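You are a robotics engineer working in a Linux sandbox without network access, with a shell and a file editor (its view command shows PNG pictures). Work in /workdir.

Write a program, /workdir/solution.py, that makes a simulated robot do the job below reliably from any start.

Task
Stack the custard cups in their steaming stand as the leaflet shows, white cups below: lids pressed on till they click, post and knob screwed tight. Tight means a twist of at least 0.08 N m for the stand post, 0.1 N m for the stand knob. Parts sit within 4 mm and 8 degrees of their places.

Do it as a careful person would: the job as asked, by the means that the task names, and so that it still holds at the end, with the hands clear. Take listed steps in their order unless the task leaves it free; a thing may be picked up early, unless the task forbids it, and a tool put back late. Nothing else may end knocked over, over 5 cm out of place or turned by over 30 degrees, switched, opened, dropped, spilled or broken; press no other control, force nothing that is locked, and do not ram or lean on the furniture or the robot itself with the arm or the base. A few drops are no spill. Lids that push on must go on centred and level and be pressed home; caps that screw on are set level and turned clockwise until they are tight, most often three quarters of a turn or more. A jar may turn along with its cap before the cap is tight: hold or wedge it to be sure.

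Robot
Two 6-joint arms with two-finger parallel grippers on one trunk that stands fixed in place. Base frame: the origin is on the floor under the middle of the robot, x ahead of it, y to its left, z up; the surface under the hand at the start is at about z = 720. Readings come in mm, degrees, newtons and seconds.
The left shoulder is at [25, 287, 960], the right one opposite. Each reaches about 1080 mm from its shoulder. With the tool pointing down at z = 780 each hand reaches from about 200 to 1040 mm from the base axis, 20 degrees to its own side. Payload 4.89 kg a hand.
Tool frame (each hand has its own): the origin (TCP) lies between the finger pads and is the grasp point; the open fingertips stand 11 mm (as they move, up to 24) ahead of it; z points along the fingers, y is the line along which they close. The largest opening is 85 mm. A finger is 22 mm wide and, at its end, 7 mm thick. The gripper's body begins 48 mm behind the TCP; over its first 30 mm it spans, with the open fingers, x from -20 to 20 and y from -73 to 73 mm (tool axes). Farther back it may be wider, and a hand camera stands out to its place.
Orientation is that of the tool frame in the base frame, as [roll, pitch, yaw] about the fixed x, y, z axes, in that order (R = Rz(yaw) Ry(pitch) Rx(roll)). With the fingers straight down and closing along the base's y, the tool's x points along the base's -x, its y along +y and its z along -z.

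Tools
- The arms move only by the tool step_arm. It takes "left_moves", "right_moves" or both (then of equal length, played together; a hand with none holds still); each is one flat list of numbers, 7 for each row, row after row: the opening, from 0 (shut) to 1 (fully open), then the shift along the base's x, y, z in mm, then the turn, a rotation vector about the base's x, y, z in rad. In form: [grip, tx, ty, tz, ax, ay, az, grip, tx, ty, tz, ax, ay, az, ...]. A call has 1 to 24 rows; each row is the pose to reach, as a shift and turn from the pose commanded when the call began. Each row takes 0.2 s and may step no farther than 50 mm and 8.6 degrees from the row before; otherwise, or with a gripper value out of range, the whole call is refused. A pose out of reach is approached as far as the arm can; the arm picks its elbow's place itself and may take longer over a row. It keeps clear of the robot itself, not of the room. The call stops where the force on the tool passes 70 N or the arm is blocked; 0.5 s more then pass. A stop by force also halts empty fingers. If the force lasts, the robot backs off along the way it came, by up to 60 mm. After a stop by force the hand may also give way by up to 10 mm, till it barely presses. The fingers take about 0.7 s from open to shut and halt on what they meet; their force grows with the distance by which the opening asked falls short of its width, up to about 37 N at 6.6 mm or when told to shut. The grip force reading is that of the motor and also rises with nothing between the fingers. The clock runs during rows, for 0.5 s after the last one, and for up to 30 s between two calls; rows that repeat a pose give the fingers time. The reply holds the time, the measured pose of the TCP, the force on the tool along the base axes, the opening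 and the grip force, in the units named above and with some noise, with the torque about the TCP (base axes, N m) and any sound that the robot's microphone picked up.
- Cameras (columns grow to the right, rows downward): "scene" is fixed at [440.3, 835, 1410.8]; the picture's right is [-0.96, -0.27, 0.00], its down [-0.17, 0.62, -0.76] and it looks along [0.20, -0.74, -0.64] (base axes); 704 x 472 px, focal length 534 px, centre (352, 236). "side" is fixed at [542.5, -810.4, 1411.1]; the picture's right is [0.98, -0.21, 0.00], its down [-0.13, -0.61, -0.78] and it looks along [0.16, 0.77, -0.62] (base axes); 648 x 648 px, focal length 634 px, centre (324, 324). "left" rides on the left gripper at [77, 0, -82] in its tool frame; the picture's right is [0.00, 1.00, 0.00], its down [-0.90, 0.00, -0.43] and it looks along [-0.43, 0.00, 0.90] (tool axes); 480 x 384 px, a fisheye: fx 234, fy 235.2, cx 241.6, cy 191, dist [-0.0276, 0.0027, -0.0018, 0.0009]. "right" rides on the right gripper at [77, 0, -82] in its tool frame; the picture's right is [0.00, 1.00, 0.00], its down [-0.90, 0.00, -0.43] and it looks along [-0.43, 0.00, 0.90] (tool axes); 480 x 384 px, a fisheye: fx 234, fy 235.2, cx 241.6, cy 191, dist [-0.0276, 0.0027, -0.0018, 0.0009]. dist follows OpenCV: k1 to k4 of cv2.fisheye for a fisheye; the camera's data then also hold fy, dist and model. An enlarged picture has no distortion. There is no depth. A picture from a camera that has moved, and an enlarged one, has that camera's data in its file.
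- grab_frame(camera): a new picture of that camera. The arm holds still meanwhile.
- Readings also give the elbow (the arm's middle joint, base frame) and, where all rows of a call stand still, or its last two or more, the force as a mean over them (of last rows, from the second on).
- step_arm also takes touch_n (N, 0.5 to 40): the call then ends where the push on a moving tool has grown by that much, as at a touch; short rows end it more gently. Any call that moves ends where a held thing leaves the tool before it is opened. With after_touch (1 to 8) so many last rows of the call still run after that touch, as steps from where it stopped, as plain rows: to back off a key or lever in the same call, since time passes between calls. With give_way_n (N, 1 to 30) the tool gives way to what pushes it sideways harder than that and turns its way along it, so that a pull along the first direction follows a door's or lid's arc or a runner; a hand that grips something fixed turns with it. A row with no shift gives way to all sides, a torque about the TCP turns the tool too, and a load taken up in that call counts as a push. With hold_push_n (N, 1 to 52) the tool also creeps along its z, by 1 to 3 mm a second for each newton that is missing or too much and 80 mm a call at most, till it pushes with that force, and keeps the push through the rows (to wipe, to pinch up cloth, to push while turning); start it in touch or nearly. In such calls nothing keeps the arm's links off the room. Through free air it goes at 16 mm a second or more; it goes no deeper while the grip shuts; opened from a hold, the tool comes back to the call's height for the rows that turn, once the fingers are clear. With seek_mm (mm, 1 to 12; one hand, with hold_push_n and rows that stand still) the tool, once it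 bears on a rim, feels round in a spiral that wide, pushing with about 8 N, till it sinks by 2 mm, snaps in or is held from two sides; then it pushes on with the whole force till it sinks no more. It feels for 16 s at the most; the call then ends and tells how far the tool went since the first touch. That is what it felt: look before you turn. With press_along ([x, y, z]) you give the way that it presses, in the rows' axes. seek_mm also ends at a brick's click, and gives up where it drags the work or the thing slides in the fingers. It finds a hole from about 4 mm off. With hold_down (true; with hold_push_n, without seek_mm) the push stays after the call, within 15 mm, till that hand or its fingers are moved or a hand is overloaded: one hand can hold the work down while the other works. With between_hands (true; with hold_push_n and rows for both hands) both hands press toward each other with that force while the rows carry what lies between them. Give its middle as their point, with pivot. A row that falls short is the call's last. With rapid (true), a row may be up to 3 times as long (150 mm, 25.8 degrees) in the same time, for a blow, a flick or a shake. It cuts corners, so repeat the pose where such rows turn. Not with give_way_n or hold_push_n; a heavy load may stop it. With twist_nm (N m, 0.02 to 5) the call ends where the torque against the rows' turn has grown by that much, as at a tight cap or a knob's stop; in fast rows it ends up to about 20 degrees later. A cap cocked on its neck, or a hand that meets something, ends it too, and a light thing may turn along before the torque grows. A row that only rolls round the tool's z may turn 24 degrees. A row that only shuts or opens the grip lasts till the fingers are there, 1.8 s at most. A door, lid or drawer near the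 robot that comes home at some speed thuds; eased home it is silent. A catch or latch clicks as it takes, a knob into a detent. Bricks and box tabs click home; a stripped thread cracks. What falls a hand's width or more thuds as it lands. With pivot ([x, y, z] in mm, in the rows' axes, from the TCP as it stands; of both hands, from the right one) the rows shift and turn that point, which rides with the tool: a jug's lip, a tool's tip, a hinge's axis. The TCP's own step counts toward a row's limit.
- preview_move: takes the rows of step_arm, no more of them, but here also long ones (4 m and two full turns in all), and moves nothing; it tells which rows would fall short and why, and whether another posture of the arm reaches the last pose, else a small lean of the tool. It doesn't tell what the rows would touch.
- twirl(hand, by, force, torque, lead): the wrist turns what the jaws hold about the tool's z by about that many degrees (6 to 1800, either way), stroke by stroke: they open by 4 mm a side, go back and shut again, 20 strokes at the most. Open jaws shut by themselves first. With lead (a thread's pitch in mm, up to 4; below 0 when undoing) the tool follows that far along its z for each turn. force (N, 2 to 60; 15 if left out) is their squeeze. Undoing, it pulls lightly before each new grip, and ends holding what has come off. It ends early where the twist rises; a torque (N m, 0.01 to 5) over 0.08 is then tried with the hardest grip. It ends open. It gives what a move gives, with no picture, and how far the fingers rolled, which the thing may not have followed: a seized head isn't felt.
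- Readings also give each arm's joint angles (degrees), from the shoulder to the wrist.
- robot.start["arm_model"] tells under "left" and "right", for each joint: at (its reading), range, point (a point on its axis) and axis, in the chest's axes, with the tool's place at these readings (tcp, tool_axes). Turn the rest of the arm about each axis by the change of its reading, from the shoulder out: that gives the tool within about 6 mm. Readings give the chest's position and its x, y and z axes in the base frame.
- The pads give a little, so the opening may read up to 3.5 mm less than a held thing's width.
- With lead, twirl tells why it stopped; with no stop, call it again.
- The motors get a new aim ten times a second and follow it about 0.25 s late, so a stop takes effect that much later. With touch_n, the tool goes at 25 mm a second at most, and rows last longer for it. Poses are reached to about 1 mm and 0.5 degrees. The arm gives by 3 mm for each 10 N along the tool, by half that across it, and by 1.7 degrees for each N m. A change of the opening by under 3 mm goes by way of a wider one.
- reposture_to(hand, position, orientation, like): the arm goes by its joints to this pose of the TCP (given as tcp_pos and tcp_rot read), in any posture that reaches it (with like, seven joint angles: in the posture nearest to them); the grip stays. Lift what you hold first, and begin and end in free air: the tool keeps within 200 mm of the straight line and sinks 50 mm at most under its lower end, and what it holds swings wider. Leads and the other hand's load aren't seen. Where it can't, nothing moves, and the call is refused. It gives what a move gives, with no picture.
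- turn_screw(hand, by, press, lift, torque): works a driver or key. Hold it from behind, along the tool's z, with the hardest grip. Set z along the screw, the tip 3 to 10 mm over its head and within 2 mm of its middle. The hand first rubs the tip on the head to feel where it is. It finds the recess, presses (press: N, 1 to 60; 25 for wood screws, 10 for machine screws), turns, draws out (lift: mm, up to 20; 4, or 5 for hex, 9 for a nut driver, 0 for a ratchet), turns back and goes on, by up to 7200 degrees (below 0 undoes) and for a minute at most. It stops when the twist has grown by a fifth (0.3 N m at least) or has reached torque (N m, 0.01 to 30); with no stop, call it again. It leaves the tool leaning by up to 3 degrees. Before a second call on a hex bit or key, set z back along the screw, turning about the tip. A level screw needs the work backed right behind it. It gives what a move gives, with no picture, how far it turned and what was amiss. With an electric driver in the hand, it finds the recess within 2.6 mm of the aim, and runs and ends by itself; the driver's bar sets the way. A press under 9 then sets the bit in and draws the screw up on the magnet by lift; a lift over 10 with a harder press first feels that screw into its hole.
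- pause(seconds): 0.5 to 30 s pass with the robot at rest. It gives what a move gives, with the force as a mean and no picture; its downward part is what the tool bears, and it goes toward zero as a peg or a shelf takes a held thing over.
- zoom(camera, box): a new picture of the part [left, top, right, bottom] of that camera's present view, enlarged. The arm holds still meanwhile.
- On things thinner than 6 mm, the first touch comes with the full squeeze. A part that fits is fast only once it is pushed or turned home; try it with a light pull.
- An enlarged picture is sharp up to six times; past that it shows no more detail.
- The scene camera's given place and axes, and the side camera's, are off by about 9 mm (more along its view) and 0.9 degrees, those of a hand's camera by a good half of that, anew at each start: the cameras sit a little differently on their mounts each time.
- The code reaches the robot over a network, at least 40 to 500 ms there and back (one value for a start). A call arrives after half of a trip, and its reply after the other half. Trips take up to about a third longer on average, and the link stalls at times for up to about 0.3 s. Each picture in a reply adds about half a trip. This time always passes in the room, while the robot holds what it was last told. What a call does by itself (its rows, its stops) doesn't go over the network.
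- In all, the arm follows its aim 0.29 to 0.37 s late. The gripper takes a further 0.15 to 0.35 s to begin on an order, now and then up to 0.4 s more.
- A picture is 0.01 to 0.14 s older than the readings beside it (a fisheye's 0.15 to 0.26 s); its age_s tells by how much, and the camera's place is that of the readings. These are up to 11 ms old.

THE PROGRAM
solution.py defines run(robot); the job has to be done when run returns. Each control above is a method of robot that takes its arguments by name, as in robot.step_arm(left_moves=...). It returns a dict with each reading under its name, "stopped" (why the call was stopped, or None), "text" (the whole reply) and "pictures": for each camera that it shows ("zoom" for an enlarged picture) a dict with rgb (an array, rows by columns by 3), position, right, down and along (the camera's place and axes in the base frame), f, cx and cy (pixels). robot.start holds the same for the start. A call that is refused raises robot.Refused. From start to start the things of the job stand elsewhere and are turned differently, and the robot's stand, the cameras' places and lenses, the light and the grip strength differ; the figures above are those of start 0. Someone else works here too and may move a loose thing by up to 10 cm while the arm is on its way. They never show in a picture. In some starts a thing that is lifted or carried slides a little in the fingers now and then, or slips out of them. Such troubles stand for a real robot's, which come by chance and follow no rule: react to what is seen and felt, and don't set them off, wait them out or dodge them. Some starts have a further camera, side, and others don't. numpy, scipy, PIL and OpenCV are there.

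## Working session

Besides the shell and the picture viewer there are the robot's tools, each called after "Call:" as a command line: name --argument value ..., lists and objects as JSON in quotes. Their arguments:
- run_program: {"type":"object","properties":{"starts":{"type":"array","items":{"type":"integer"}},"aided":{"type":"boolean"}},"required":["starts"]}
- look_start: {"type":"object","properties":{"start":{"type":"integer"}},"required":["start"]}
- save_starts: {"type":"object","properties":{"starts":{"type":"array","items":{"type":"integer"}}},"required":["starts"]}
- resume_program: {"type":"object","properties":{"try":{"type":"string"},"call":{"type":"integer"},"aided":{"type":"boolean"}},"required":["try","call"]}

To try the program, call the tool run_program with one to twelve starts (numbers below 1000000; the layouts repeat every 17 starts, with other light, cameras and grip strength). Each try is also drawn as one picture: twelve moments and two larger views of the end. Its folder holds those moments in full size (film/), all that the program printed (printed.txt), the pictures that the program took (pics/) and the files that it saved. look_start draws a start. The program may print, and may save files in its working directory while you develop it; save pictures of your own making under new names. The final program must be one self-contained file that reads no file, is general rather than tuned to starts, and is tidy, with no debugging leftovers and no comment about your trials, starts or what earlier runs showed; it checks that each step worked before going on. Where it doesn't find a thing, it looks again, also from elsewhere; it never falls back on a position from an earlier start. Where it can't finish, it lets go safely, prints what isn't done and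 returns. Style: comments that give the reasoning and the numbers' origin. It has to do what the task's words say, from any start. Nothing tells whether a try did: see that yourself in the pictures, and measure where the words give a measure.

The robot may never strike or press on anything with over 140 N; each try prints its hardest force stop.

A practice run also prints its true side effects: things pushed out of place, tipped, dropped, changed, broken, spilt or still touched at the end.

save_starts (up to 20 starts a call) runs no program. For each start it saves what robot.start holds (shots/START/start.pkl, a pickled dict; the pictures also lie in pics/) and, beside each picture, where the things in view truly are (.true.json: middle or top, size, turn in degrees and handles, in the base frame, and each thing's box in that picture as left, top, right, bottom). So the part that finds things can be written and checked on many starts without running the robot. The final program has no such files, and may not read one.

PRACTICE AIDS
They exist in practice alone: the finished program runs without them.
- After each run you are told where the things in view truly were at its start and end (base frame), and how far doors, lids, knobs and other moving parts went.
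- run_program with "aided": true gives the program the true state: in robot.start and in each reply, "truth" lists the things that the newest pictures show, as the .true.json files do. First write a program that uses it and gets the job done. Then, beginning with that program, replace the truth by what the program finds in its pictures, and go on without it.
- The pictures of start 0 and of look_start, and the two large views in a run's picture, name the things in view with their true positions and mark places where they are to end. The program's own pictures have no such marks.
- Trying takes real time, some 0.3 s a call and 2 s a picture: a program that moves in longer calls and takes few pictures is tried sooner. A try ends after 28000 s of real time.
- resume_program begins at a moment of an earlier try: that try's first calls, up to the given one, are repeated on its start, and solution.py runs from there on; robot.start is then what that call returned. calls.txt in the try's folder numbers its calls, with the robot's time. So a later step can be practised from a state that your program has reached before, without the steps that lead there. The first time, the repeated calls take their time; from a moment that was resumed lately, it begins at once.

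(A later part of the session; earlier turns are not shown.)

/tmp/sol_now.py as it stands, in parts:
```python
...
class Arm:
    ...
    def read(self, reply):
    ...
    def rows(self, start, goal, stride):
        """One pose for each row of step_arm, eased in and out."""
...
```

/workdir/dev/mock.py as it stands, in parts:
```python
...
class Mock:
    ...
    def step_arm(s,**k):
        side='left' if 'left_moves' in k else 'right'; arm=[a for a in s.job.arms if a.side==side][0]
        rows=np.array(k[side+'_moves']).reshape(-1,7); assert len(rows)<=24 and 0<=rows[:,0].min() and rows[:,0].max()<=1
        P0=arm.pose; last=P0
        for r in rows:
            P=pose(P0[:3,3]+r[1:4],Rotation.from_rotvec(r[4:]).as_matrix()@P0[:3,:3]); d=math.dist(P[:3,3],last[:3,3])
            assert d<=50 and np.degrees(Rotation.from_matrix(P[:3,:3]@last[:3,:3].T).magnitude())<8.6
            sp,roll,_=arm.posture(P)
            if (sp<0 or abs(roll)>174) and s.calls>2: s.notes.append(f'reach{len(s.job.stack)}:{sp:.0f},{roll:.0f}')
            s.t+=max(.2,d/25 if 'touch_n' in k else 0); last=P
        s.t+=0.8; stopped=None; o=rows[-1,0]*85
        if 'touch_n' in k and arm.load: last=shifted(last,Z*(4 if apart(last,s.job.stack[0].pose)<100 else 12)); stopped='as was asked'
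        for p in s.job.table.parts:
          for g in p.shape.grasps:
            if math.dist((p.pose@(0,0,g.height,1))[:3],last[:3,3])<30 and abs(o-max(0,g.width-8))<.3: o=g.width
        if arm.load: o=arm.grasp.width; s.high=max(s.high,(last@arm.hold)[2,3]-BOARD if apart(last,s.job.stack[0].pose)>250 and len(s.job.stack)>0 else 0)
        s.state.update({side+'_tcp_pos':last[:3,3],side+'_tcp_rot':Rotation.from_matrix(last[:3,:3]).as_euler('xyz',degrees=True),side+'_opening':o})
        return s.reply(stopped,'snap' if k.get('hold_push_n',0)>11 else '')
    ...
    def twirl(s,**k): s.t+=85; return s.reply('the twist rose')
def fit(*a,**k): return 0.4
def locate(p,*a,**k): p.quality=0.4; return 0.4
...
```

```bash
cd /workdir; python - <<'E'
s=open('dev/mock.py').read()
s=s.replace("if 'touch_n' in k and arm.load:","if 'touch_n' in k and arm.load and rows[-1,3]<0:")
open('dev/mock.py','w').write(s)
E
cat dev/load.py | head -20; cat dev/build.sh; (timeout 550 python dev/mock.py 0 7 9 10 2>&1 | cut -c1-260 | tail -12)
```

```text
import sys,os,glob,pickle,json,time,types
os.environ["OPENBLAS_NUM_THREADS"]="1"
import numpy as np, cv2; cv2.setNumThreads(1)
np.set_printoptions(precision=2,suppress=True,linewidth=200)
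src=''.join(open(f).read() for f in sorted(glob.glob('/workdir/src/[a-z]_*.py')))
open('/tmp/sol_now.py','w').write(src)
exec(compile(src,'/tmp/sol_now.py','exec'),globals())
class FakeArm:
    def __init__(s,side): s.side=side; s.mount=MOUNT
def loadrun(r):
    L=pickle.load(open(f'/workdir/runs/{r}/log.pkl','rb')); arms={s:FakeArm(s) for s in ('left','right')}; out=[]
    for l in L:
        a=arms[l['side']]; a.pose=l['tool']; a.opening=l['opening']; v=View(l['pic'],a); v.tag=l['tag']; out.append(v)
    return arms,out
def truth(n):
    T={}
    n=n%17; best=None
    for f in glob.glob(f'/workdir/shots/{n}/pics/*.true.json'):
        for t in json.load(open(f))['things']: T[(t['name'],tuple(t['centre']))]=t
    return list(T.values())
#!/bin/bash
cd /workdir; cat src/[a-z]_*.py "$@" > solution.py; python -m pyflakes solution.py 2>/dev/null; python -c "import ast;ast.parse(open('solution.py').read())"; wc -l solution.py
Setback with 17 parts stacked: the knob is not in the fingers as it was
0 stack 18 t 900 calls 408 high 87 cpu 25 po:r10/2 ti:l35/7 cu:l-5/1 cu:r10/3 cu:r10/2 li:l0/0 li:l0/1 li:r0/1 ti:r15/3 cu:l0/0 cu:r5/3 cu:r0/2 li:l0/0 li:l5/1 li:r0/0 co:l0/2 kn:r90/3 kn:l30/9 kn:l30/9 []
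Setback with 17 parts stacked: the knob is not in the fingers as it was
7 stack 18 t 816 calls 384 high 64 cpu 17 fo:l10/2 po:r40/9 ti:l35/7 cu:l-5/4 cu:l5/9 cu:l10/2 li:l0/3 li:l5/4 li:l0/1 ti:l30/7 cu:l5/2 cu:r45/13 cu:r30/6 li:l10/2 li:l10/3 li:l15/3 co:l10/4 kn:r45/9 kn:r45/9 []
Setback with 17 parts stacked: the knob is not in the fingers as it was
9 stack 18 t 824 calls 384 high 62 cpu 20 fo:l0/1 po:r40/11 ti:l35/7 cu:l-5/2 cu:l-5/5 cu:l10/2 li:l0/1 li:l0/2 li:l0/1 ti:l30/6 cu:l5/1 cu:l5/1 cu:r30/7 li:l5/1 li:l5/1 li:l0/1 co:l0/2 kn:l20/4 kn:l20/4 []
Setback with 17 parts stacked: the knob is not in the fingers as it was
10 stack 18 t 878 calls 406 high 77 cpu 20 fo:l0/1 po:r40/9 ti:l35/7 cu:l-5/3 cu:l-5/4 cu:l10/2 li:l0/1 li:l0/2 li:l0/2 ti:l30/6 cu:l5/1 cu:l5/1 cu:r30/7 li:l5/1 li:l5/2 li:r0/0 li:l0/0 co:l0/2 kn:r60/10 kn:r60/10 []
```

```bash
cd /workdir; cat src/c_*.py src/d_*.py
```

```text
# ------------------------------------------------------------------ pictures

def project(lens, points):
    """Pixels of points given in the camera's frame."""
    x, y, z = np.moveaxis(points, -1, 0)
    if lens.get("model") == "fisheye":
        radius = np.maximum(np.hypot(x, y), 1e-9)
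        angle = np.arctan2(radius, z)
        scale = angle * np.polyval([*lens["dist"][::-1], 1], angle ** 2) / radius
    else:
        scale = 1 / np.maximum(z, 1e-3)
    return np.stack([lens["cx"] + lens["f"] * x * scale,
                     lens["cy"] + lens.get("fy", lens["f"]) * y * scale], -1)


def sample(image, pixels, beyond=cv2.BORDER_REPLICATE):
    pixels = np.clip(pixels, -10, 5000).astype(np.float32)
    return cv2.remap(image, pixels, None, cv2.INTER_LINEAR, borderMode=beyond)


class View:
    """A picture with the pose it was taken from."""

    def __init__(self, picture, arm=None):
        self.lens, self.arm = picture, arm
        if arm:
            self.tool, self.opening = arm.pose, arm.opening

    @cached_property
    def rgb(self):
        return self.lens["rgb"].astype(np.float32) / 255

    @cached_property
    def lab(self):
        """Colour counts for more than lightness here, in which shadows and gleams differ."""
        return cv2.cvtColor(self.rgb, cv2.COLOR_RGB2Lab) * np.float32([1, 1.5, 1.5])

    @cached_property
    def edges(self):
        """Cosine and sine of twice each edge's normal, with a strength of up to 1.

        They are blurred by about a third of a degree, which forgives a rough guess.
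        """
        size = self.lens["f"] / 300
        image = self.blurred(max(0.7, 0.6 * size))
        across, down = (cv2.Sobel(image, -1, *order, scale=size / 8) for order in ((1, 0), (0, 1)))
        doubled = np.dstack([(across ** 2 - down ** 2).sum(2), 2 * (across * down).sum(2)])
        doubled /= np.linalg.norm(doubled, axis=2, keepdims=True) + 6
        return cv2.GaussianBlur(doubled, (0, 0), 1.3 * size)

    @property
    def pose(self):
        if self.arm:
            return self.tool @ self.arm.mount
        axes = [self.lens[name] for name in ("right", "down", "along")]
        return pose(self.lens["position"], np.transpose(axes))

    def blurred(self, sigma):
        return cv2.GaussianBlur(self.lab, (0, 0), sigma)

    @property
    def eye(self):
        return self.pose[:3, 3]

    def pixels(self, points):
        camera = self.pose
        return project(self.lens, (points - camera[:3, 3]) @ camera[:3, :3])

    def normals(self, points, tangents):
        """Directions in the picture across the edges that run through these points."""
        return unit(self.pixels(points + 0.1 * tangents) - self.pixels(points))[:, ::-1] * (1, -1)

    def frames(self, part):
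        return self.shows(part.middle[None])[0]

    def shows(self, points, parts=()):
        """Which points are in the picture and hidden by neither the hand nor a part."""
        pixels, size = self.pixels(points), self.lens["rgb"].shape[1::-1]
        shown = ((pixels > 2) & (pixels < np.subtract(size, 3))).all(1)
        if self.arm:
            ends = apply(inverse(self.tool), points)
            eye = self.arm.mount[:3, 3]
            for low, high in hand_boxes(self.opening)[:9]:
                with np.errstate(divide="ignore", invalid="ignore"):
                    a, b = (low - 1 - eye) / (ends - eye), (high + 1 - eye) / (ends - eye)
                enter, leave = np.minimum(a, b).max(-1), np.maximum(a, b).min(-1)
                shown &= (enter > leave) | (enter > 1) | (leave < 0)
        return shown & self.unhidden(points, parts)

    def unhidden(self, points, parts):
        shown = np.ones(len(points), bool)
        sights = unit(points - self.eye)
        for part in parts:
            toward = part.middle - self.eye
            size = math.hypot(part.shape.radius, part.shape.height / 2)
            if (sights @ toward).max() ** 2 < toward @ toward - size ** 2:
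                continue    # no line of sight comes near it
            back = inverse(part.pose)
            ends = apply(back, points)
            rays = apply(back, self.eye[None]) - ends
            rise = np.where(abs(rays[:, 2]) < 1e-6, 1e-6, rays[:, 2])
            for x, y, z0, r0, z1, r1 in part.shape.solids:
                # A ray is deepest in a cone where it passes the axis, or at an end face.
                a, b = (z0 + 0.1 - ends[:, 2]) / rise, (z1 - 0.1 - ends[:, 2]) / rise
                first, last = np.maximum(np.minimum(a, b), 0), np.minimum(np.maximum(a, b), 1)
                offset = ends[:, :2] - (x, y)
                nearest = -(offset * rays[:, :2]).sum(1) / ((rays[:, :2] ** 2).sum(1) + 1e-9)
                for share in (first, last, np.clip(nearest, first, last)):
                    radius = r0 + (r1 - r0) * (ends[:, 2] + share * rise - z0) / (z1 - z0)
                    gap = np.linalg.norm(offset + share[:, None] * rays[:, :2], axis=1) - radius
                    shown &= (first > last) | (gap > -0.15)
        return shown

    def hsv(self, points):
        """Median hue (degrees), saturation and value at these points."""
        colour = np.median(sample(self.rgb, self.pixels(points)[None])[0], axis=0)
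        return cv2.cvtColor(colour[None, None], cv2.COLOR_RGB2HSV)[0, 0]


# ---------------------------------------------------------- fitting outlines

def outline(part, eye):
    """Points on the edges that the part may show from there, and the edges' directions."""
    shape, eye = part.shape, apply(inverse(part.pose), eye[None])[0]
    points, tangents = [], []
    for x, y, z, radius, *rounding in (*shape.rims, *shape.backs):
        ring = shape.spokes(radius, 14 + int(radius * (2 if shape.flutes else 1))) * radius
        ahead = unit(np.roll(ring, -1, 0) - np.roll(ring, 1, 0))
        ring += (x, y, z)
        if rounding:    # the line of sight grazes it where it is square to its surface
            out = np.cross(ahead, Z)
            sight = unit(np.c_[((eye - ring) * out).sum(1), eye[2] - ring[:, 2]])
            grazed = sight.prod(1) < 0
            ring += rounding * (out * (abs(sight[:, 1:]) - 1) + Z * (abs(sight[:, :1]) - 1))
            ring, ahead = ring[grazed], ahead[grazed]
        points.append(ring)
        tangents.append(ahead)
    for x, y, z0, r0, z1, r1 in shape.walls:
        spokes, toward = shape.spokes(r0, 120), (x, y, 0) - eye
        radius = r0 + (r1 - r0) * (eye[2] - z0) / (z1 - z0)     # of the cone, level with the eye
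        if math.hypot(*toward[:2]) > 1.05 * abs(radius):
            aside = wrap(bearing(toward + radius * spokes) - bearing(toward))
            shares = np.linspace(0.1, 0.9, 4 + int((z1 - z0) / 4))
            for spoke in spokes[[aside.argmin(), aside.argmax()]]:
                low, high = spoke * r0 + (x, y, z0), spoke * r1 + (x, y, z1)
                points.append(low + np.outer(shares, high - low))
                tangents.append(np.tile(unit(high - low), (len(shares), 1)))
    return apply(part.pose, np.vstack(points)), np.vstack(tangents) @ part.pose[:3, :3].T


def shown_outline(parts, view, others=()):
    points, tangents = map(np.vstack, zip(*(outline(part, view.eye) for part in parts)))
    shown = view.shows(points, {*parts, *others})
    return points[shown], tangents[shown]


HALF = 40           # samples of an edge profile to either side of the outline
MATCH = 0.22        # least match of an outline that counts as a sighting
SURE = 0.32         # a match that no wrong guess reaches
THOROUGH = (1, 0.35, 0.12)      # shares of the spread that the rounds of a fit search
FINE = (1, 0.3)                 # two rounds are enough when little is unknown


def edge_profiles(view, pixels, normals, step):
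    """How edge-like the picture is along each normal, sampled every `step` pixels.

    The response saturates, so that a gleam weighs no more than a faint rim, and
    its local mean is taken off, so that texture earns nothing.
    """
    blur, width = max(0.9, 0.8 * step), 1.5 * max(step, 1)
    along = pixels[:, None] + normals[:, None] * step * np.arange(-HALF - 1, HALF + 2)[:, None]
    beside = width * normals[:, None, ::-1] * (1, -1)
    image = view.blurred(blur)
    left, middle, right = (sample(image, along + side * beside) for side in (-1, 0, 1))
    mean = (left + middle + right) / 3
    slope = (np.linalg.norm(mean[:, 2:] - mean[:, :-2], axis=2) / (2 * step)
             - np.linalg.norm(right - left, axis=2)[:, 1:-1] / (4 * width)).clip(0) * blur
    response = slope / (slope + 2)
    return response - 0.7 * gaussian_filter1d(response, 4 * blur / step, axis=1)


def fit(parts, views, spread, frame=None, others=(), scales=THOROUGH):
    """Move the parts as one body to where their outline lies best on the pictures' edges.

    `spread` bounds the shifts along and turns about the axes of `frame`.  For small
    moves each outline point slides along its normal in proportion, so thousands of
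    moves can be scored by look-up; that finds the true match among the many
    near-by edges.  Returns the match: about 0.4 if true, under 0.2 by chance.
    """
    random = np.random.default_rng(0)
    frame = pose(parts[0].middle) if frame is None else frame
    spread, gone, quality = np.array(spread, float), np.zeros(6), 0.0

    def motion(change):
        rotation = Rotation.from_rotvec(np.radians(change[3:])).as_matrix()
        return frame @ pose(change[:3], rotation) @ inverse(frame)

    for scale in scales:
        slides, tables = [], []
        for view in views:
            points, tangents = shown_outline(parts, view, others)
            if len(points) < 12:
                continue
            pixels, normals = view.pixels(points), view.normals(points, tangents)
            slide = np.stack([((view.pixels(apply(motion(change), points)) - pixels) * normals)
                              .sum(1) for change in np.diag(spread * scale / 100)]) * 100
            step = max(0.5, 1.3 * np.percentile(np.linalg.norm(slide, axis=0), 90) / HALF)
            slides.append(slide / step)
            tables.append(edge_profiles(view, pixels, normals, step))
        if not slides:
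            return 0.0
        slide, table = np.hstack(slides).astype(np.float32), np.vstack(tables)
        rows = np.arange(len(table), dtype=np.float32)
        moves = random.uniform(-1, 1, (1500, 6)) * (spread > 0)
        moves[0] = 0
        for slack, noise in ((5, 0.15), (3, 0.08), (3, 0.04), (1, 0.02), (1, 0.01), (1, 0)):
            columns = moves.astype(np.float32) @ slide + HALF
            match = cv2.remap(maximum_filter1d(table, slack, axis=1), columns,
                              np.broadcast_to(rows, columns.shape), cv2.INTER_LINEAR).mean(1)
            # A slight pull to the start holds what the pictures leave open.
            order = np.argsort(0.01 * ((gone + scale * moves) ** 2).sum(1) - match)
            best, quality = moves[order[:20]], float(match[order[0]])
            scatter = noise * random.standard_normal((300, 6)) * (spread > 0)
            moves = np.vstack([best, np.repeat(best, 15, axis=0) + scatter])
        gone += scale * best[0]
        change = motion(best[0] * spread * scale)
        frame = shifted(frame, (change @ frame - frame)[:3, 3])
        for part in parts:
            part.pose = change @ part.pose
    for part in parts:
        part.quality = quality
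    return quality


def hand_eye(views, lid):
    """Correct the camera's place on the hand from views of one lid; returns the misfit.

    Seen from several sides, the lid can stay in one spot only with the true mount.
    """
    def sighted(guess, reach, lean):
        """The lid as each view by itself shows it."""
        seen = [Part("lid", guess.pose) for _ in views]
        for part, view in zip(seen, views):
            fit([part], [view], (reach, reach, reach, lean, lean, 0))
        return seen

    def mount(unknowns):
        twist = Rotation.from_rotvec(unknowns[3:6], degrees=True)
        return MOUNT @ pose(unknowns[:3], twist.as_matrix())

    def misfits(unknowns):
        cameras = np.array([view.tool for view in views]) @ mount(unknowns)
        errors, rays = (inverse(cameras) @ (*unknowns[6:], 1))[:, :3] - sightings, unit(sightings)
        # Distance, judged by size, is five times less sure than direction.
        return errors - 0.8 * rays * (errors * rays).sum(1, keepdims=True)

    # One view can mistake the way a lid tilts on the board's edge, so what each one makes of
    # it is tried on all the others.
    guesses = [resting("lid", lid.middle, np.eye(3)), *sighted(lid, 14, 18)]
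    seen = max((sighted(guess, 14, 2) for guess in guesses),
               key=lambda seen: sum(part.quality for part in seen))
    lid.pose = max(seen, key=lambda part: part.quality).pose
    # The task puts the mount within about 5 mm and 0.5 degrees; a sighting is good to 0.12 mm.
    prior = 0.12 / np.repeat((5, 0.5), 3)
    for lean in (3, 1):
        sightings = np.array([(inverse(view.pose) @ (*part.middle, 1))[:3]
                              for part, view in zip(seen, views)])
        result = least_squares(
            lambda unknowns: np.r_[misfits(unknowns).ravel(), prior * unknowns[:6]],
            np.r_[np.zeros(6), lid.middle], loss="soft_l1", f_scale=0.3).x
        views[0].arm.mount, lid.pose = mount(result), shifted(lid.pose, result[6:] - lid.middle)
        fit([lid], views, (1, 1, 1, lean, lean, 0))
        seen = sighted(lid, 2, 0.5)
    return np.linalg.norm(misfits(result), axis=1).max() if lid.quality > MATCH else math.inf
```

```bash
cd /workdir; sed -i 's/^def fit(\*a,\*\*k): return 0.4/def fit(ps,*a,**k):\n    for p in ps: p.quality=0.4\n    return 0.4/' dev/mock.py; dev/build.sh dev/trace.py; cp -r src /tmp/src_v4
```

```text
1870 solution.py
```

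Call:
run_program --starts '[102,104,107,110,112,113,114,115,116,117,118,119]'

```text
start 102: the program ran to its end; ended at 1390 s after 440 calls; force stops 0; side effects: none; picture: runs/018_start102/film.png
truly, at the start (base frame, mm): stand foot middle [830.0, 53.0, 742.0], turned -91.0 degrees; cup tier middle [840.0, 261.0, 756.0], turned -91.0 degrees; vanilla custard cup middle [826.0, 400.0, 749.0], turned -70.0 degrees; vanilla custard cup middle [694.0, 129.0, 749.0], turned -91.0 degrees; vanilla custard cup middle [604.0, -3.0, 749.0], turned 101.0 degrees; cup tier middle [831.0, -155.0, 756.0], turned -91.0 degrees; chocolate custard cup middle [674.0, -98.0, 749.0], turned -3.0 degrees; chocolate custard cup middle [835.0, -387.0, 747.0], turned -125.0 degrees; chocolate custard cup middle [676.0, -391.0, 746.0], turned 133.0 degrees; drip cover middle [669.0, 391.0, 737.0], turned -91.0 degrees; stand post middle [863.0, -318.0, 799.0], turned -91.0 degrees; cup lid middle [602.0, 252.0, 734.0], turned -120.0 degrees; cup lid middle [586.0, 135.0, 734.0], turned 117.0 degrees; cup lid middle [698.0, 245.0, 734.0], turned 113.0 degrees; cup lid middle [590.0, -97.0, 734.0], turned 166.0 degrees; cup lid middle [604.0, -176.0, 734.0], turned -91.0 degrees
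truly, at the end (base frame, mm): stand foot middle [830.0, 53.0, 742.0], turned -91.0 degrees; cup tier middle [831.0, 52.0, 772.0], turned -99.0 degrees; vanilla custard cup middle [864.0, 93.0, 769.0], turned -68.0 degrees; vanilla custard cup middle [850.0, 2.0, 769.0], turned -50.0 degrees; vanilla custard cup middle [779.0, 59.0, 769.0], turned 103.0 degrees; cup tier middle [831.0, 52.0, 828.0], turned -100.0 degrees; chocolate custard cup middle [865.0, 92.0, 825.0], turned 42.0 degrees; chocolate custard cup middle [777.0, 61.0, 825.0], turned 24.0 degrees; chocolate custard cup middle [849.0, 2.0, 825.0], turned -140.0 degrees; drip cover middle [829.0, 53.0, 865.0], turned -132.0 degrees; stand post middle [830.0, 53.0, 816.0], turned -67.0 degrees; cup lid middle [864.0, 93.0, 788.0], turned -110.0 degrees; cup lid middle [850.0, 2.0, 788.0], turned 107.0 degrees; cup lid middle [779.0, 59.0, 788.0], turned 142.0 degrees; cup lid middle [849.0, 2.0, 844.0], turned 158.0 degrees; cup lid middle [865.0, 92.0, 844.0], turned -39.0 degrees
250 Setback with 11 parts stacked: the brown cup is not where it was seen
278 Setback with 12 parts stacked: the brown cup slipped out of the fingers
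440 stacked 18 cpu 171

start 104: the program ran to its end; ended at 1174 s after 409 calls; force stops 0; side effects: none; picture: runs/018_start104/film.png
truly, at the start (base frame, mm): stand foot middle [878.0, 40.0, 742.0], turned -90.0 degrees; cup tier middle [883.0, 248.0, 756.0], turned -90.0 degrees; vanilla custard cup middle [740.0, 205.0, 749.0], turned -90.0 degrees; vanilla custard cup middle [740.0, 113.0, 749.0], turned -90.0 degrees; vanilla custard cup middle [740.0, 21.0, 749.0], turned -90.0 degrees; cup tier middle [899.0, -147.0, 756.0], turned -89.0 degrees; chocolate custard cup middle [660.0, -11.0, 749.0], turned 94.0 degrees; chocolate custard cup middle [746.0, -98.0, 749.0], turned -5.0 degrees; chocolate custard cup middle [1058.0, -272.0, 741.0], turned 15.0 degrees; drip cover middle [677.0, 466.0, 737.0], turned -46.0 degrees; stand post middle [918.0, -330.0, 799.0], turned -90.0 degrees; cup lid middle [633.0, 216.0, 734.0], turned 35.0 degrees; cup lid middle [658.0, 72.0, 734.0], turned 82.0 degrees; cup lid middle [638.0, -198.0, 734.0], turned 116.0 degrees; cup lid middle [662.0, -86.0, 734.0], turned 171.0 degrees; cup lid middle [761.0, -411.0, 731.0], turned -113.0 degrees
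truly, at the end (base frame, mm): stand foot middle [851.0, 67.0, 742.0], turned -92.0 degrees; cup tier middle [851.0, 66.0, 772.0], turned -98.0 degrees; vanilla custard cup middle [884.0, 107.0, 769.0], turned 12.0 degrees; vanilla custard cup middle [798.0, 74.0, 769.0], turned -87.0 degrees; vanilla custard cup middle [871.0, 18.0, 769.0], turned -38.0 degrees; cup tier middle [851.0, 67.0, 828.0], turned -102.0 degrees; chocolate custard cup middle [867.0, 17.0, 825.0], turned 92.0 degrees; chocolate custard cup middle [886.0, 106.0, 825.0], turned 37.0 degrees; chocolate custard cup middle [799.0, 78.0, 825.0], turned -27.0 degrees; drip cover middle [851.0, 66.0, 865.0], turned -79.0 degrees; stand post middle [851.0, 67.0, 816.0], turned -59.0 degrees; cup lid middle [871.0, 18.0, 788.0], turned 5.0 degrees; cup lid middle [798.0, 74.0, 788.0], turned 74.0 degrees; cup lid middle [884.0, 107.0, 788.0], turned 165.0 degrees; cup lid middle [886.0, 106.0, 844.0], turned -151.0 degrees; cup lid middle [799.0, 78.0, 844.0], turned -83.0 degrees
409 stacked 18 cpu 149

start 107: the program ran to its end; ended at 1160 s after 400 calls; force stops 0; side effects: none; picture: runs/018_start107/film.png
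truly, at the start (base frame, mm): stand foot middle [878.0, 140.0, 742.0], turned -90.0 degrees; cup tier middle [880.0, 446.0, 756.0], turned -89.0 degrees; vanilla custard cup middle [740.0, 305.0, 749.0], turned -90.0 degrees; vanilla custard cup middle [740.0, 213.0, 749.0], turned -90.0 degrees; vanilla custard cup middle [740.0, 121.0, 749.0], turned -90.0 degrees; cup tier middle [883.0, -68.0, 756.0], turned -90.0 degrees; chocolate custard cup middle [727.0, 15.0, 749.0], turned -107.0 degrees; chocolate custard cup middle [917.0, -336.0, 741.0], turned 48.0 degrees; chocolate custard cup middle [974.0, -203.0, 749.0], turned 1.0 degrees; drip cover middle [671.0, 457.0, 737.0], turned -65.0 degrees; stand post middle [918.0, -230.0, 799.0], turned -90.0 degrees; cup lid middle [656.0, 305.0, 734.0], turned -90.0 degrees; cup lid middle [656.0, 213.0, 734.0], turned -90.0 degrees; cup lid middle [656.0, 121.0, 734.0], turned -90.0 degrees; cup lid middle [639.0, 33.0, 734.0], turned -5.0 degrees; cup lid middle [656.0, -93.0, 734.0], turned -90.0 degrees
truly, at the end (base frame, mm): stand foot middle [878.0, 140.0, 742.0], turned -90.0 degrees; cup tier middle [879.0, 139.0, 772.0], turned -98.0 degrees; vanilla custard cup middle [912.0, 182.0, 769.0], turned -1.0 degrees; vanilla custard cup middle [825.0, 147.0, 769.0], turned -128.0 degrees; vanilla custard cup middle [899.0, 91.0, 769.0], turned 173.0 degrees; cup tier middle [879.0, 140.0, 828.0], turned -97.0 degrees; chocolate custard cup middle [910.0, 181.0, 825.0], turned -73.0 degrees; chocolate custard cup middle [899.0, 91.0, 825.0], turned 122.0 degrees; chocolate custard cup middle [827.0, 145.0, 825.0], turned 23.0 degrees; drip cover middle [878.0, 139.0, 865.0], turned -92.0 degrees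; stand post middle [878.0, 140.0, 816.0], turned -57.0 degrees; cup lid middle [825.0, 147.0, 788.0], turned -99.0 degrees; cup lid middle [899.0, 91.0, 788.0], turned -99.0 degrees; cup lid middle [912.0, 182.0, 788.0], turned -38.0 degrees; cup lid middle [827.0, 145.0, 844.0], turned 3.0 degrees; cup lid middle [899.0, 91.0, 844.0], turned -99.0 degrees
102 Setback with 3 parts stacked: the white cup is not where it was seen
400 stacked 18 cpu 155

start 110: the program ran to its end; ended at 1211 s after 384 calls; force stops 0; side effects: none; picture: runs/018_start110/film.png
truly, at the start (base frame, mm): stand foot middle [828.0, 40.0, 742.0], turned -90.0 degrees; cup tier middle [833.0, 248.0, 756.0], turned -90.0 degrees; vanilla custard cup middle [698.0, 212.0, 749.0], turned 116.0 degrees; vanilla custard cup middle [678.0, 126.0, 749.0], turned -67.0 degrees; vanilla custard cup middle [673.0, -14.0, 749.0], turned 156.0 degrees; cup tier middle [833.0, -168.0, 756.0], turned -90.0 degrees; chocolate custard cup middle [690.0, -101.0, 749.0], turned -90.0 degrees; chocolate custard cup middle [778.0, -381.0, 749.0], turned -123.0 degrees; chocolate custard cup middle [559.0, -344.0, 747.0], turned 51.0 degrees; drip cover middle [660.0, 375.0, 737.0], turned -90.0 degrees; stand post middle [868.0, -330.0, 799.0], turned -90.0 degrees; cup lid middle [606.0, 205.0, 734.0], turned -90.0 degrees; cup lid middle [578.0, 103.0, 734.0], turned 73.0 degrees; cup lid middle [585.0, 13.0, 734.0], turned -7.0 degrees; cup lid middle [578.0, -76.0, 734.0], turned -83.0 degrees; cup lid middle [627.0, -180.0, 734.0], turned -33.0 degrees
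truly, at the end (base frame, mm): stand foot middle [828.0, 40.0, 742.0], turned -90.0 degrees; cup tier middle [829.0, 40.0, 772.0], turned -100.0 degrees; vanilla custard cup middle [863.0, 81.0, 769.0], turned 137.0 degrees; vanilla custard cup middle [848.0, -10.0, 769.0], turned -26.0 degrees; vanilla custard cup middle [776.0, 49.0, 769.0], turned 87.0 degrees; cup tier middle [828.0, 40.0, 828.0], turned -99.0 degrees; chocolate custard cup middle [862.0, 82.0, 825.0], turned -49.0 degrees; chocolate custard cup middle [846.0, -9.0, 825.0], turned -143.0 degrees; chocolate custard cup middle [775.0, 49.0, 825.0], turned 82.0 degrees; drip cover middle [828.0, 40.0, 865.0], turned -119.0 degrees; stand post middle [828.0, 40.0, 816.0], turned -67.0 degrees; cup lid middle [776.0, 49.0, 788.0], turned -100.0 degrees; cup lid middle [863.0, 81.0, 788.0], turned 114.0 degrees; cup lid middle [848.0, -10.0, 788.0], turned 33.0 degrees; cup lid middle [846.0, -9.0, 844.0], turned -85.0 degrees; cup lid middle [862.0, 82.0, 844.0], turned 17.0 degrees
384 stacked 18 cpu 145

start 112: the program ran to its end; ended at 1218 s after 432 calls; force stops 0; side effects: none; picture: runs/018_start112/film.png
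truly, at the start (base frame, mm): stand foot middle [928.0, 190.0, 742.0], turned -90.0 degrees; cup tier middle [933.0, 398.0, 756.0], turned -90.0 degrees; vanilla custard cup middle [792.0, 372.0, 749.0], turned -173.0 degrees; vanilla custard cup middle [795.0, 298.0, 749.0], turned -173.0 degrees; vanilla custard cup middle [785.0, -147.0, 749.0], turned -16.0 degrees; cup tier middle [933.0, -18.0, 756.0], turned -90.0 degrees; chocolate custard cup middle [788.0, -38.0, 749.0], turned 90.0 degrees; chocolate custard cup middle [674.0, -210.0, 749.0], turned 178.0 degrees; chocolate custard cup middle [1038.0, -207.0, 747.0], turned 85.0 degrees; drip cover middle [746.0, 590.0, 737.0], turned 98.0 degrees; stand post middle [968.0, -180.0, 799.0], turned -90.0 degrees; cup lid middle [708.0, 340.0, 734.0], turned 58.0 degrees; cup lid middle [677.0, 239.0, 734.0], turned 148.0 degrees; cup lid middle [675.0, 139.0, 734.0], turned -147.0 degrees; cup lid middle [787.0, 128.0, 734.0], turned -2.0 degrees; cup lid middle [671.0, 12.0, 734.0], turned -97.0 degrees
truly, at the end (base frame, mm): stand foot middle [899.0, 206.0, 742.0], turned -89.0 degrees; cup tier middle [898.0, 207.0, 772.0], turned -94.0 degrees; vanilla custard cup middle [921.0, 159.0, 769.0], turned 74.0 degrees; vanilla custard cup middle [928.0, 249.0, 769.0], turned -36.0 degrees; vanilla custard cup middle [846.0, 210.0, 769.0], turned 4.0 degrees; cup tier middle [899.0, 206.0, 828.0], turned -95.0 degrees; chocolate custard cup middle [921.0, 157.0, 825.0], turned 84.0 degrees; chocolate custard cup middle [929.0, 248.0, 825.0], turned -127.0 degrees; chocolate custard cup middle [845.0, 211.0, 825.0], turned 101.0 degrees; drip cover middle [899.0, 205.0, 865.0], turned 73.0 degrees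; stand post middle [899.0, 206.0, 816.0], turned -58.0 degrees; cup lid middle [846.0, 210.0, 788.0], turned 18.0 degrees; cup lid middle [921.0, 159.0, 788.0], turned 108.0 degrees; cup lid middle [928.0, 249.0, 788.0], turned -118.0 degrees; cup lid middle [921.0, 157.0, 844.0], turned -51.0 degrees; cup lid middle [929.0, 248.0, 844.0], turned -58.0 degrees
146 Setback with 5 parts stacked: the white cup is not where it was seen
432 stacked 18 cpu 154

start 113: the program ran to its end; ended at 1017 s after 365 calls; force stops 0; side effects: none; picture: runs/018_start113/film.png
truly, at the start (base frame, mm): stand foot middle [778.0, 240.0, 742.0], turned -90.0 degrees; cup tier middle [783.0, 448.0, 756.0], turned -90.0 degrees; vanilla custard cup middle [640.0, 405.0, 749.0], turned -90.0 degrees; vanilla custard cup middle [640.0, 313.0, 749.0], turned -90.0 degrees; vanilla custard cup middle [640.0, 221.0, 749.0], turned -90.0 degrees; cup tier middle [783.0, 32.0, 756.0], turned -90.0 degrees; chocolate custard cup middle [623.0, 128.0, 749.0], turned -49.0 degrees; chocolate custard cup middle [614.0, -181.0, 749.0], turned -60.0 degrees; chocolate custard cup middle [725.0, -224.0, 741.0], turned -134.0 degrees; drip cover middle [632.0, 671.0, 737.0], turned 51.0 degrees; stand post middle [818.0, -130.0, 799.0], turned -90.0 degrees; cup lid middle [556.0, 405.0, 734.0], turned -90.0 degrees; cup lid middle [556.0, 313.0, 734.0], turned -90.0 degrees; cup lid middle [544.0, 233.0, 734.0], turned -167.0 degrees; cup lid middle [512.0, 133.0, 733.0], turned 176.0 degrees; cup lid middle [609.0, -77.0, 734.0], turned -113.0 degrees
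truly, at the end (base frame, mm): stand foot middle [778.0, 240.0, 742.0], turned -90.0 degrees; cup tier middle [777.0, 240.0, 772.0], turned -94.0 degrees; vanilla custard cup middle [806.0, 284.0, 769.0], turned -83.0 degrees; vanilla custard cup middle [799.0, 192.0, 769.0], turned -115.0 degrees; vanilla custard cup middle [724.0, 243.0, 769.0], turned -85.0 degrees; cup tier middle [778.0, 240.0, 828.0], turned -99.0 degrees; chocolate custard cup middle [796.0, 191.0, 825.0], turned -47.0 degrees; chocolate custard cup middle [811.0, 280.0, 825.0], turned -7.0 degrees; chocolate custard cup middle [724.0, 248.0, 825.0], turned -102.0 degrees; drip cover middle [778.0, 240.0, 865.0], turned 4.0 degrees; stand post middle [778.0, 240.0, 816.0], turned -57.0 degrees; cup lid middle [806.0, 284.0, 788.0], turned -97.0 degrees; cup lid middle [799.0, 192.0, 788.0], turned -173.0 degrees; cup lid middle [724.0, 243.0, 788.0], turned -120.0 degrees; cup lid middle [724.0, 248.0, 844.0], turned -175.0 degrees; cup lid middle [796.0, 191.0, 844.0], turned -119.0 degrees
329 Setback with 17 parts stacked: the knob is not where it was seen
365 stacked 18 cpu 149

start 114: the program ran to its end; ended at 1107 s after 382 calls; force stops 0; side effects: none; picture: runs/018_start114/film.png
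truly, at the start (base frame, mm): stand foot middle [878.0, 190.0, 742.0], turned -90.0 degrees; cup tier middle [883.0, 398.0, 756.0], turned -90.0 degrees; vanilla custard cup middle [629.0, 436.0, 749.0], turned -68.0 degrees; vanilla custard cup middle [667.0, 249.0, 749.0], turned -99.0 degrees; vanilla custard cup middle [740.0, 171.0, 749.0], turned -90.0 degrees; cup tier middle [883.0, -18.0, 756.0], turned -90.0 degrees; chocolate custard cup middle [625.0, -35.0, 749.0], turned 152.0 degrees; chocolate custard cup middle [805.0, -153.0, 749.0], turned 85.0 degrees; chocolate custard cup middle [705.0, -158.0, 749.0], turned -61.0 degrees; drip cover middle [757.0, 597.0, 737.0], turned 11.0 degrees; stand post middle [918.0, -180.0, 799.0], turned -90.0 degrees; cup lid middle [722.0, 389.0, 734.0], turned 177.0 degrees; cup lid middle [613.0, 330.0, 733.0], turned -92.0 degrees; cup lid middle [612.0, 151.0, 733.0], turned 71.0 degrees; cup lid middle [656.0, 49.0, 734.0], turned -90.0 degrees; cup lid middle [830.0, -282.0, 726.0], turned -124.0 degrees
truly, at the end (base frame, mm): stand foot middle [878.0, 190.0, 742.0], turned -90.0 degrees; cup tier middle [877.0, 190.0, 772.0], turned -95.0 degrees; vanilla custard cup middle [824.0, 194.0, 769.0], turned -88.0 degrees; vanilla custard cup middle [900.0, 143.0, 769.0], turned -126.0 degrees; vanilla custard cup middle [908.0, 232.0, 769.0], turned -63.0 degrees; cup tier middle [878.0, 191.0, 828.0], turned -95.0 degrees; chocolate custard cup middle [909.0, 235.0, 825.0], turned -164.0 degrees; chocolate custard cup middle [825.0, 195.0, 825.0], turned 110.0 degrees; chocolate custard cup middle [899.0, 143.0, 825.0], turned -59.0 degrees; drip cover middle [878.0, 191.0, 865.0], turned -29.0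 degrees; stand post middle [878.0, 191.0, 816.0], turned -67.0 degrees; cup lid middle [824.0, 194.0, 788.0], turned -161.0 degrees; cup lid middle [900.0, 143.0, 788.0], turned -131.0 degrees; cup lid middle [908.0, 232.0, 788.0], turned 100.0 degrees; cup lid middle [909.0, 235.0, 844.0], turned -52.0 degrees; cup lid middle [825.0, 195.0, 844.0], turned -144.0 degrees
104 Setback with 3 parts stacked: the white cup is not where it was seen
382 stacked 18 cpu 150

start 115: the program ran to its end; ended at 1264 s after 420 calls; force stops 0; side effects: none; picture: runs/018_start115/film.png
truly, at the start (base frame, mm): stand foot middle [828.0, 40.0, 742.0], turned -90.0 degrees; cup tier middle [833.0, 248.0, 756.0], turned -90.0 degrees; vanilla custard cup middle [690.0, 205.0, 749.0], turned -90.0 degrees; vanilla custard cup middle [690.0, 113.0, 749.0], turned -90.0 degrees; vanilla custard cup middle [690.0, 21.0, 749.0], turned -90.0 degrees; cup tier middle [833.0, -168.0, 756.0], turned -90.0 degrees; chocolate custard cup middle [690.0, -101.0, 749.0], turned -90.0 degrees; chocolate custard cup middle [835.0, -409.0, 745.0], turned -123.0 degrees; chocolate custard cup middle [701.0, -311.0, 749.0], turned 112.0 degrees; drip cover middle [621.0, 413.0, 737.0], turned 131.0 degrees; stand post middle [868.0, -330.0, 799.0], turned -90.0 degrees; cup lid middle [580.0, 239.0, 734.0], turned 54.0 degrees; cup lid middle [570.0, 111.0, 734.0], turned -78.0 degrees; cup lid middle [585.0, 13.0, 734.0], turned 153.0 degrees; cup lid middle [606.0, -101.0, 734.0], turned -90.0 degrees; cup lid middle [658.0, -404.0, 732.0], turned 134.0 degrees
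truly, at the end (base frame, mm): stand foot middle [828.0, 40.0, 742.0], turned -90.0 degrees; cup tier middle [828.0, 39.0, 772.0], turned -98.0 degrees; vanilla custard cup middle [776.0, 47.0, 769.0], turned -87.0 degrees; vanilla custard cup middle [849.0, -11.0, 769.0], turned -48.0 degrees; vanilla custard cup middle [860.0, 80.0, 769.0], turned -57.0 degrees; cup tier middle [829.0, 40.0, 828.0], turned -100.0 degrees; chocolate custard cup middle [863.0, 79.0, 825.0], turned -49.0 degrees; chocolate custard cup middle [776.0, 48.0, 825.0], turned -82.0 degrees; chocolate custard cup middle [847.0, -9.0, 825.0], turned 83.0 degrees; drip cover middle [829.0, 40.0, 865.0], turned 95.0 degrees; stand post middle [828.0, 40.0, 816.0], turned -67.0 degrees; cup lid middle [776.0, 47.0, 788.0], turned 43.0 degrees; cup lid middle [860.0, 80.0, 788.0], turned -38.0 degrees; cup lid middle [849.0, -11.0, 788.0], turned 84.0 degrees; cup lid middle [847.0, -9.0, 844.0], turned -101.0 degrees; cup lid middle [776.0, 48.0, 844.0], turned 139.0 degrees
35 Setback with 1 parts stacked: the teal lid did not stay where it was seen
420 stacked 18 cpu 187

start 116: the program ran to its end; ended at 1277 s after 444 calls; force stops 0; side effects: none; picture: runs/018_start116/film.png
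truly, at the start (base frame, mm): stand foot middle [828.0, 90.0, 742.0], turned -90.0 degrees; cup tier middle [833.0, 298.0, 756.0], turned -90.0 degrees; vanilla custard cup middle [586.0, 183.0, 749.0], turned 94.0 degrees; vanilla custard cup middle [690.0, 137.0, 749.0], turned -90.0 degrees; vanilla custard cup middle [690.0, 71.0, 749.0], turned -90.0 degrees; cup tier middle [833.0, -118.0, 756.0], turned -90.0 degrees; chocolate custard cup middle [685.0, -32.0, 749.0], turned -125.0 degrees; chocolate custard cup middle [655.0, -144.0, 749.0], turned -163.0 degrees; chocolate custard cup middle [851.0, -359.0, 745.0], turned 94.0 degrees; drip cover middle [693.0, 519.0, 737.0], turned 150.0 degrees; stand post middle [868.0, -280.0, 799.0], turned -90.0 degrees; cup lid middle [564.0, 269.0, 733.0], turned 159.0 degrees; cup lid middle [563.0, -24.0, 733.0], turned -71.0 degrees; cup lid middle [606.0, 71.0, 734.0], turned -90.0 degrees; cup lid middle [710.0, -268.0, 734.0], turned -98.0 degrees; cup lid middle [738.0, -353.0, 732.0], turned -163.0 degrees
truly, at the end (base frame, mm): stand foot middle [828.0, 90.0, 742.0], turned -90.0 degrees; cup tier middle [828.0, 89.0, 772.0], turned -98.0 degrees; vanilla custard cup middle [860.0, 130.0, 769.0], turned 115.0 degrees; vanilla custard cup middle [774.0, 97.0, 769.0], turned -89.0 degrees; vanilla custard cup middle [848.0, 39.0, 769.0], turned -148.0 degrees; cup tier middle [828.0, 90.0, 828.0], turned -100.0 degrees; chocolate custard cup middle [862.0, 130.0, 825.0], turned -84.0 degrees; chocolate custard cup middle [846.0, 41.0, 825.0], turned -163.0 degrees; chocolate custard cup middle [775.0, 98.0, 825.0], turned 134.0 degrees; drip cover middle [828.0, 89.0, 865.0], turned 119.0 degrees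; stand post middle [828.0, 90.0, 816.0], turned -58.0 degrees; cup lid middle [860.0, 130.0, 788.0], turned 168.0 degrees; cup lid middle [774.0, 97.0, 788.0], turned -73.0 degrees; cup lid middle [848.0, 39.0, 788.0], turned -101.0 degrees; cup lid middle [846.0, 41.0, 844.0], turned -28.0 degrees; cup lid middle [775.0, 98.0, 844.0], turned -173.0 degrees
327 Setback with 15 parts stacked: the teal lid is not where it was seen
386 Setback with 17 parts stacked: the knob is not where it was seen
444 stacked 18 cpu 179

start 117: the program ran to its end; ended at 1079 s after 373 calls; force stops 0; side effects: none; picture: runs/018_start117/film.png
truly, at the start (base frame, mm): stand foot middle [828.0, 140.0, 742.0], turned -90.0 degrees; cup tier middle [833.0, 348.0, 756.0], turned -90.0 degrees; vanilla custard cup middle [700.0, 295.0, 749.0], turned 136.0 degrees; vanilla custard cup middle [690.0, 213.0, 749.0], turned -90.0 degrees; vanilla custard cup middle [678.0, 147.0, 749.0], turned -2.0 degrees; cup tier middle [833.0, -68.0, 756.0], turned -90.0 degrees; chocolate custard cup middle [689.0, -78.0, 749.0], turned 55.0 degrees; chocolate custard cup middle [668.0, -283.0, 749.0], turned 1.0 degrees; chocolate custard cup middle [823.0, -356.0, 741.0], turned 55.0 degrees; drip cover middle [660.0, 475.0, 737.0], turned -90.0 degrees; stand post middle [868.0, -230.0, 799.0], turned -90.0 degrees; cup lid middle [565.0, 319.0, 734.0], turned 35.0 degrees; cup lid middle [576.0, 217.0, 734.0], turned 92.0 degrees; cup lid middle [563.0, 126.0, 733.0], turned -114.0 degrees; cup lid middle [565.0, -1.0, 734.0], turned 5.0 degrees; cup lid middle [588.0, -94.0, 734.0], turned -75.0 degrees
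truly, at the end (base frame, mm): stand foot middle [829.0, 140.0, 742.0], turned -90.0 degrees; cup tier middle [828.0, 140.0, 772.0], turned -96.0 degrees; vanilla custard cup middle [858.0, 182.0, 769.0], turned 120.0 degrees; vanilla custard cup middle [850.0, 92.0, 769.0], turned -157.0 degrees; vanilla custard cup middle [776.0, 146.0, 769.0], turned 1.0 degrees; cup tier middle [829.0, 140.0, 828.0], turned -96.0 degrees; chocolate custard cup middle [859.0, 183.0, 825.0], turned 99.0 degrees; chocolate custard cup middle [852.0, 91.0, 825.0], turned 5.0 degrees; chocolate custard cup middle [776.0, 146.0, 825.0], turned 99.0 degrees; drip cover middle [829.0, 139.0, 865.0], turned -119.0 degrees; stand post middle [829.0, 140.0, 816.0], turned -56.0 degrees; cup lid middle [776.0, 146.0, 788.0], turned -18.0 degrees; cup lid middle [858.0, 182.0, 788.0], turned 93.0 degrees; cup lid middle [850.0, 92.0, 788.0], turned -125.0 degrees; cup lid middle [776.0, 146.0, 844.0], turned 21.0 degrees; cup lid middle [859.0, 183.0, 844.0], turned -25.0 degrees
373 stacked 18 cpu 145

start 118: the program ran to its end; ended at 1071 s after 374 calls; force stops 0; side effects: none; picture: runs/018_start118/film.png
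truly, at the start (base frame, mm): stand foot middle [778.0, 190.0, 742.0], turned -90.0 degrees; cup tier middle [783.0, 398.0, 756.0], turned -90.0 degrees; vanilla custard cup middle [640.0, 411.0, 749.0], turned 13.0 degrees; vanilla custard cup middle [605.0, 260.0, 749.0], turned 8.0 degrees; vanilla custard cup middle [641.0, 137.0, 749.0], turned -166.0 degrees; cup tier middle [783.0, -18.0, 756.0], turned -90.0 degrees; chocolate custard cup middle [635.0, -81.0, 749.0], turned -143.0 degrees; chocolate custard cup middle [591.0, -217.0, 749.0], turned -44.0 degrees; chocolate custard cup middle [696.0, -263.0, 745.0], turned -106.0 degrees; drip cover middle [670.0, 591.0, 737.0], turned -176.0 degrees; stand post middle [818.0, -180.0, 799.0], turned -90.0 degrees; cup lid middle [522.0, 417.0, 734.0], turned 13.0 degrees; cup lid middle [525.0, 249.0, 734.0], turned -78.0 degrees; cup lid middle [532.0, 157.0, 734.0], turned 151.0 degrees; cup lid middle [556.0, 49.0, 734.0], turned -90.0 degrees; cup lid middle [516.0, -59.0, 734.0], turned -180.0 degrees
truly, at the end (base frame, mm): stand foot middle [776.0, 190.0, 742.0], turned -89.0 degrees; cup tier middle [776.0, 190.0, 772.0], turned -97.0 degrees; vanilla custard cup middle [797.0, 139.0, 769.0], turned -23.0 degrees; vanilla custard cup middle [808.0, 231.0, 769.0], turned 20.0 degrees; vanilla custard cup middle [723.0, 196.0, 769.0], turned -163.0 degrees; cup tier middle [776.0, 190.0, 828.0], turned -97.0 degrees; chocolate custard cup middle [796.0, 141.0, 825.0], turned -141.0 degrees; chocolate custard cup middle [807.0, 231.0, 825.0], turned 7.0 degrees; chocolate custard cup middle [723.0, 198.0, 825.0], turned -63.0 degrees; drip cover middle [776.0, 191.0, 865.0], turned 150.0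 degrees; stand post middle [776.0, 190.0, 816.0], turned -66.0 degrees; cup lid middle [808.0, 231.0, 788.0], turned 11.0 degrees; cup lid middle [723.0, 196.0, 788.0], turned -120.0 degrees; cup lid middle [797.0, 139.0, 788.0], turned 142.0 degrees; cup lid middle [807.0, 231.0, 844.0], turned -60.0 degrees; cup lid middle [796.0, 141.0, 844.0], turned 179.0 degrees
374 stacked 18 cpu 144

start 119: the program ran to its end; ended at 1170 s after 405 calls; force stops 0; side effects: none; picture: runs/018_start119/film.png
truly, at the start (base frame, mm): stand foot middle [830.0, 53.0, 742.0], turned -91.0 degrees; cup tier middle [839.0, 261.0, 756.0], turned -91.0 degrees; vanilla custard cup middle [826.0, 400.0, 749.0], turned -70.0 degrees; vanilla custard cup middle [694.0, 129.0, 749.0], turned -91.0 degrees; vanilla custard cup middle [604.0, -2.0, 749.0], turned 101.0 degrees; cup tier middle [831.0, -155.0, 756.0], turned -91.0 degrees; chocolate custard cup middle [674.0, -98.0, 749.0], turned -3.0 degrees; chocolate custard cup middle [835.0, -387.0, 747.0], turned -125.0 degrees; chocolate custard cup middle [676.0, -390.0, 746.0], turned 133.0 degrees; drip cover middle [669.0, 391.0, 737.0], turned -91.0 degrees; stand post middle [863.0, -318.0, 799.0], turned -91.0 degrees; cup lid middle [602.0, 253.0, 734.0], turned -120.0 degrees; cup lid middle [586.0, 135.0, 734.0], turned 117.0 degrees; cup lid middle [698.0, 246.0, 734.0], turned 113.0 degrees; cup lid middle [590.0, -97.0, 734.0], turned 166.0 degrees; cup lid middle [604.0, -176.0, 734.0], turned -91.0 degrees
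truly, at the end (base frame, mm): stand foot middle [832.0, 53.0, 742.0], turned -90.0 degrees; cup tier middle [831.0, 52.0, 772.0], turned -98.0 degrees; vanilla custard cup middle [864.0, 94.0, 769.0], turned -67.0 degrees; vanilla custard cup middle [851.0, 3.0, 769.0], turned -50.0 degrees; vanilla custard cup middle [778.0, 59.0, 769.0], turned 103.0 degrees; cup tier middle [832.0, 52.0, 828.0], turned -100.0 degrees; chocolate custard cup middle [866.0, 92.0, 825.0], turned 38.0 degrees; chocolate custard cup middle [780.0, 61.0, 825.0], turned -84.0 degrees; chocolate custard cup middle [850.0, 1.0, 825.0], turned -137.0 degrees; drip cover middle [831.0, 52.0, 865.0], turned -131.0 degrees; stand post middle [832.0, 53.0, 816.0], turned -67.0 degrees; cup lid middle [864.0, 94.0, 788.0], turned -102.0 degrees; cup lid middle [851.0, 3.0, 788.0], turned 97.0 degrees; cup lid middle [778.0, 59.0, 788.0], turned 62.0 degrees; cup lid middle [850.0, 1.0, 844.0], turned 166.0 degrees; cup lid middle [866.0, 92.0, 844.0], turned -40.0 degrees
405 stacked 18 cpu 154
```

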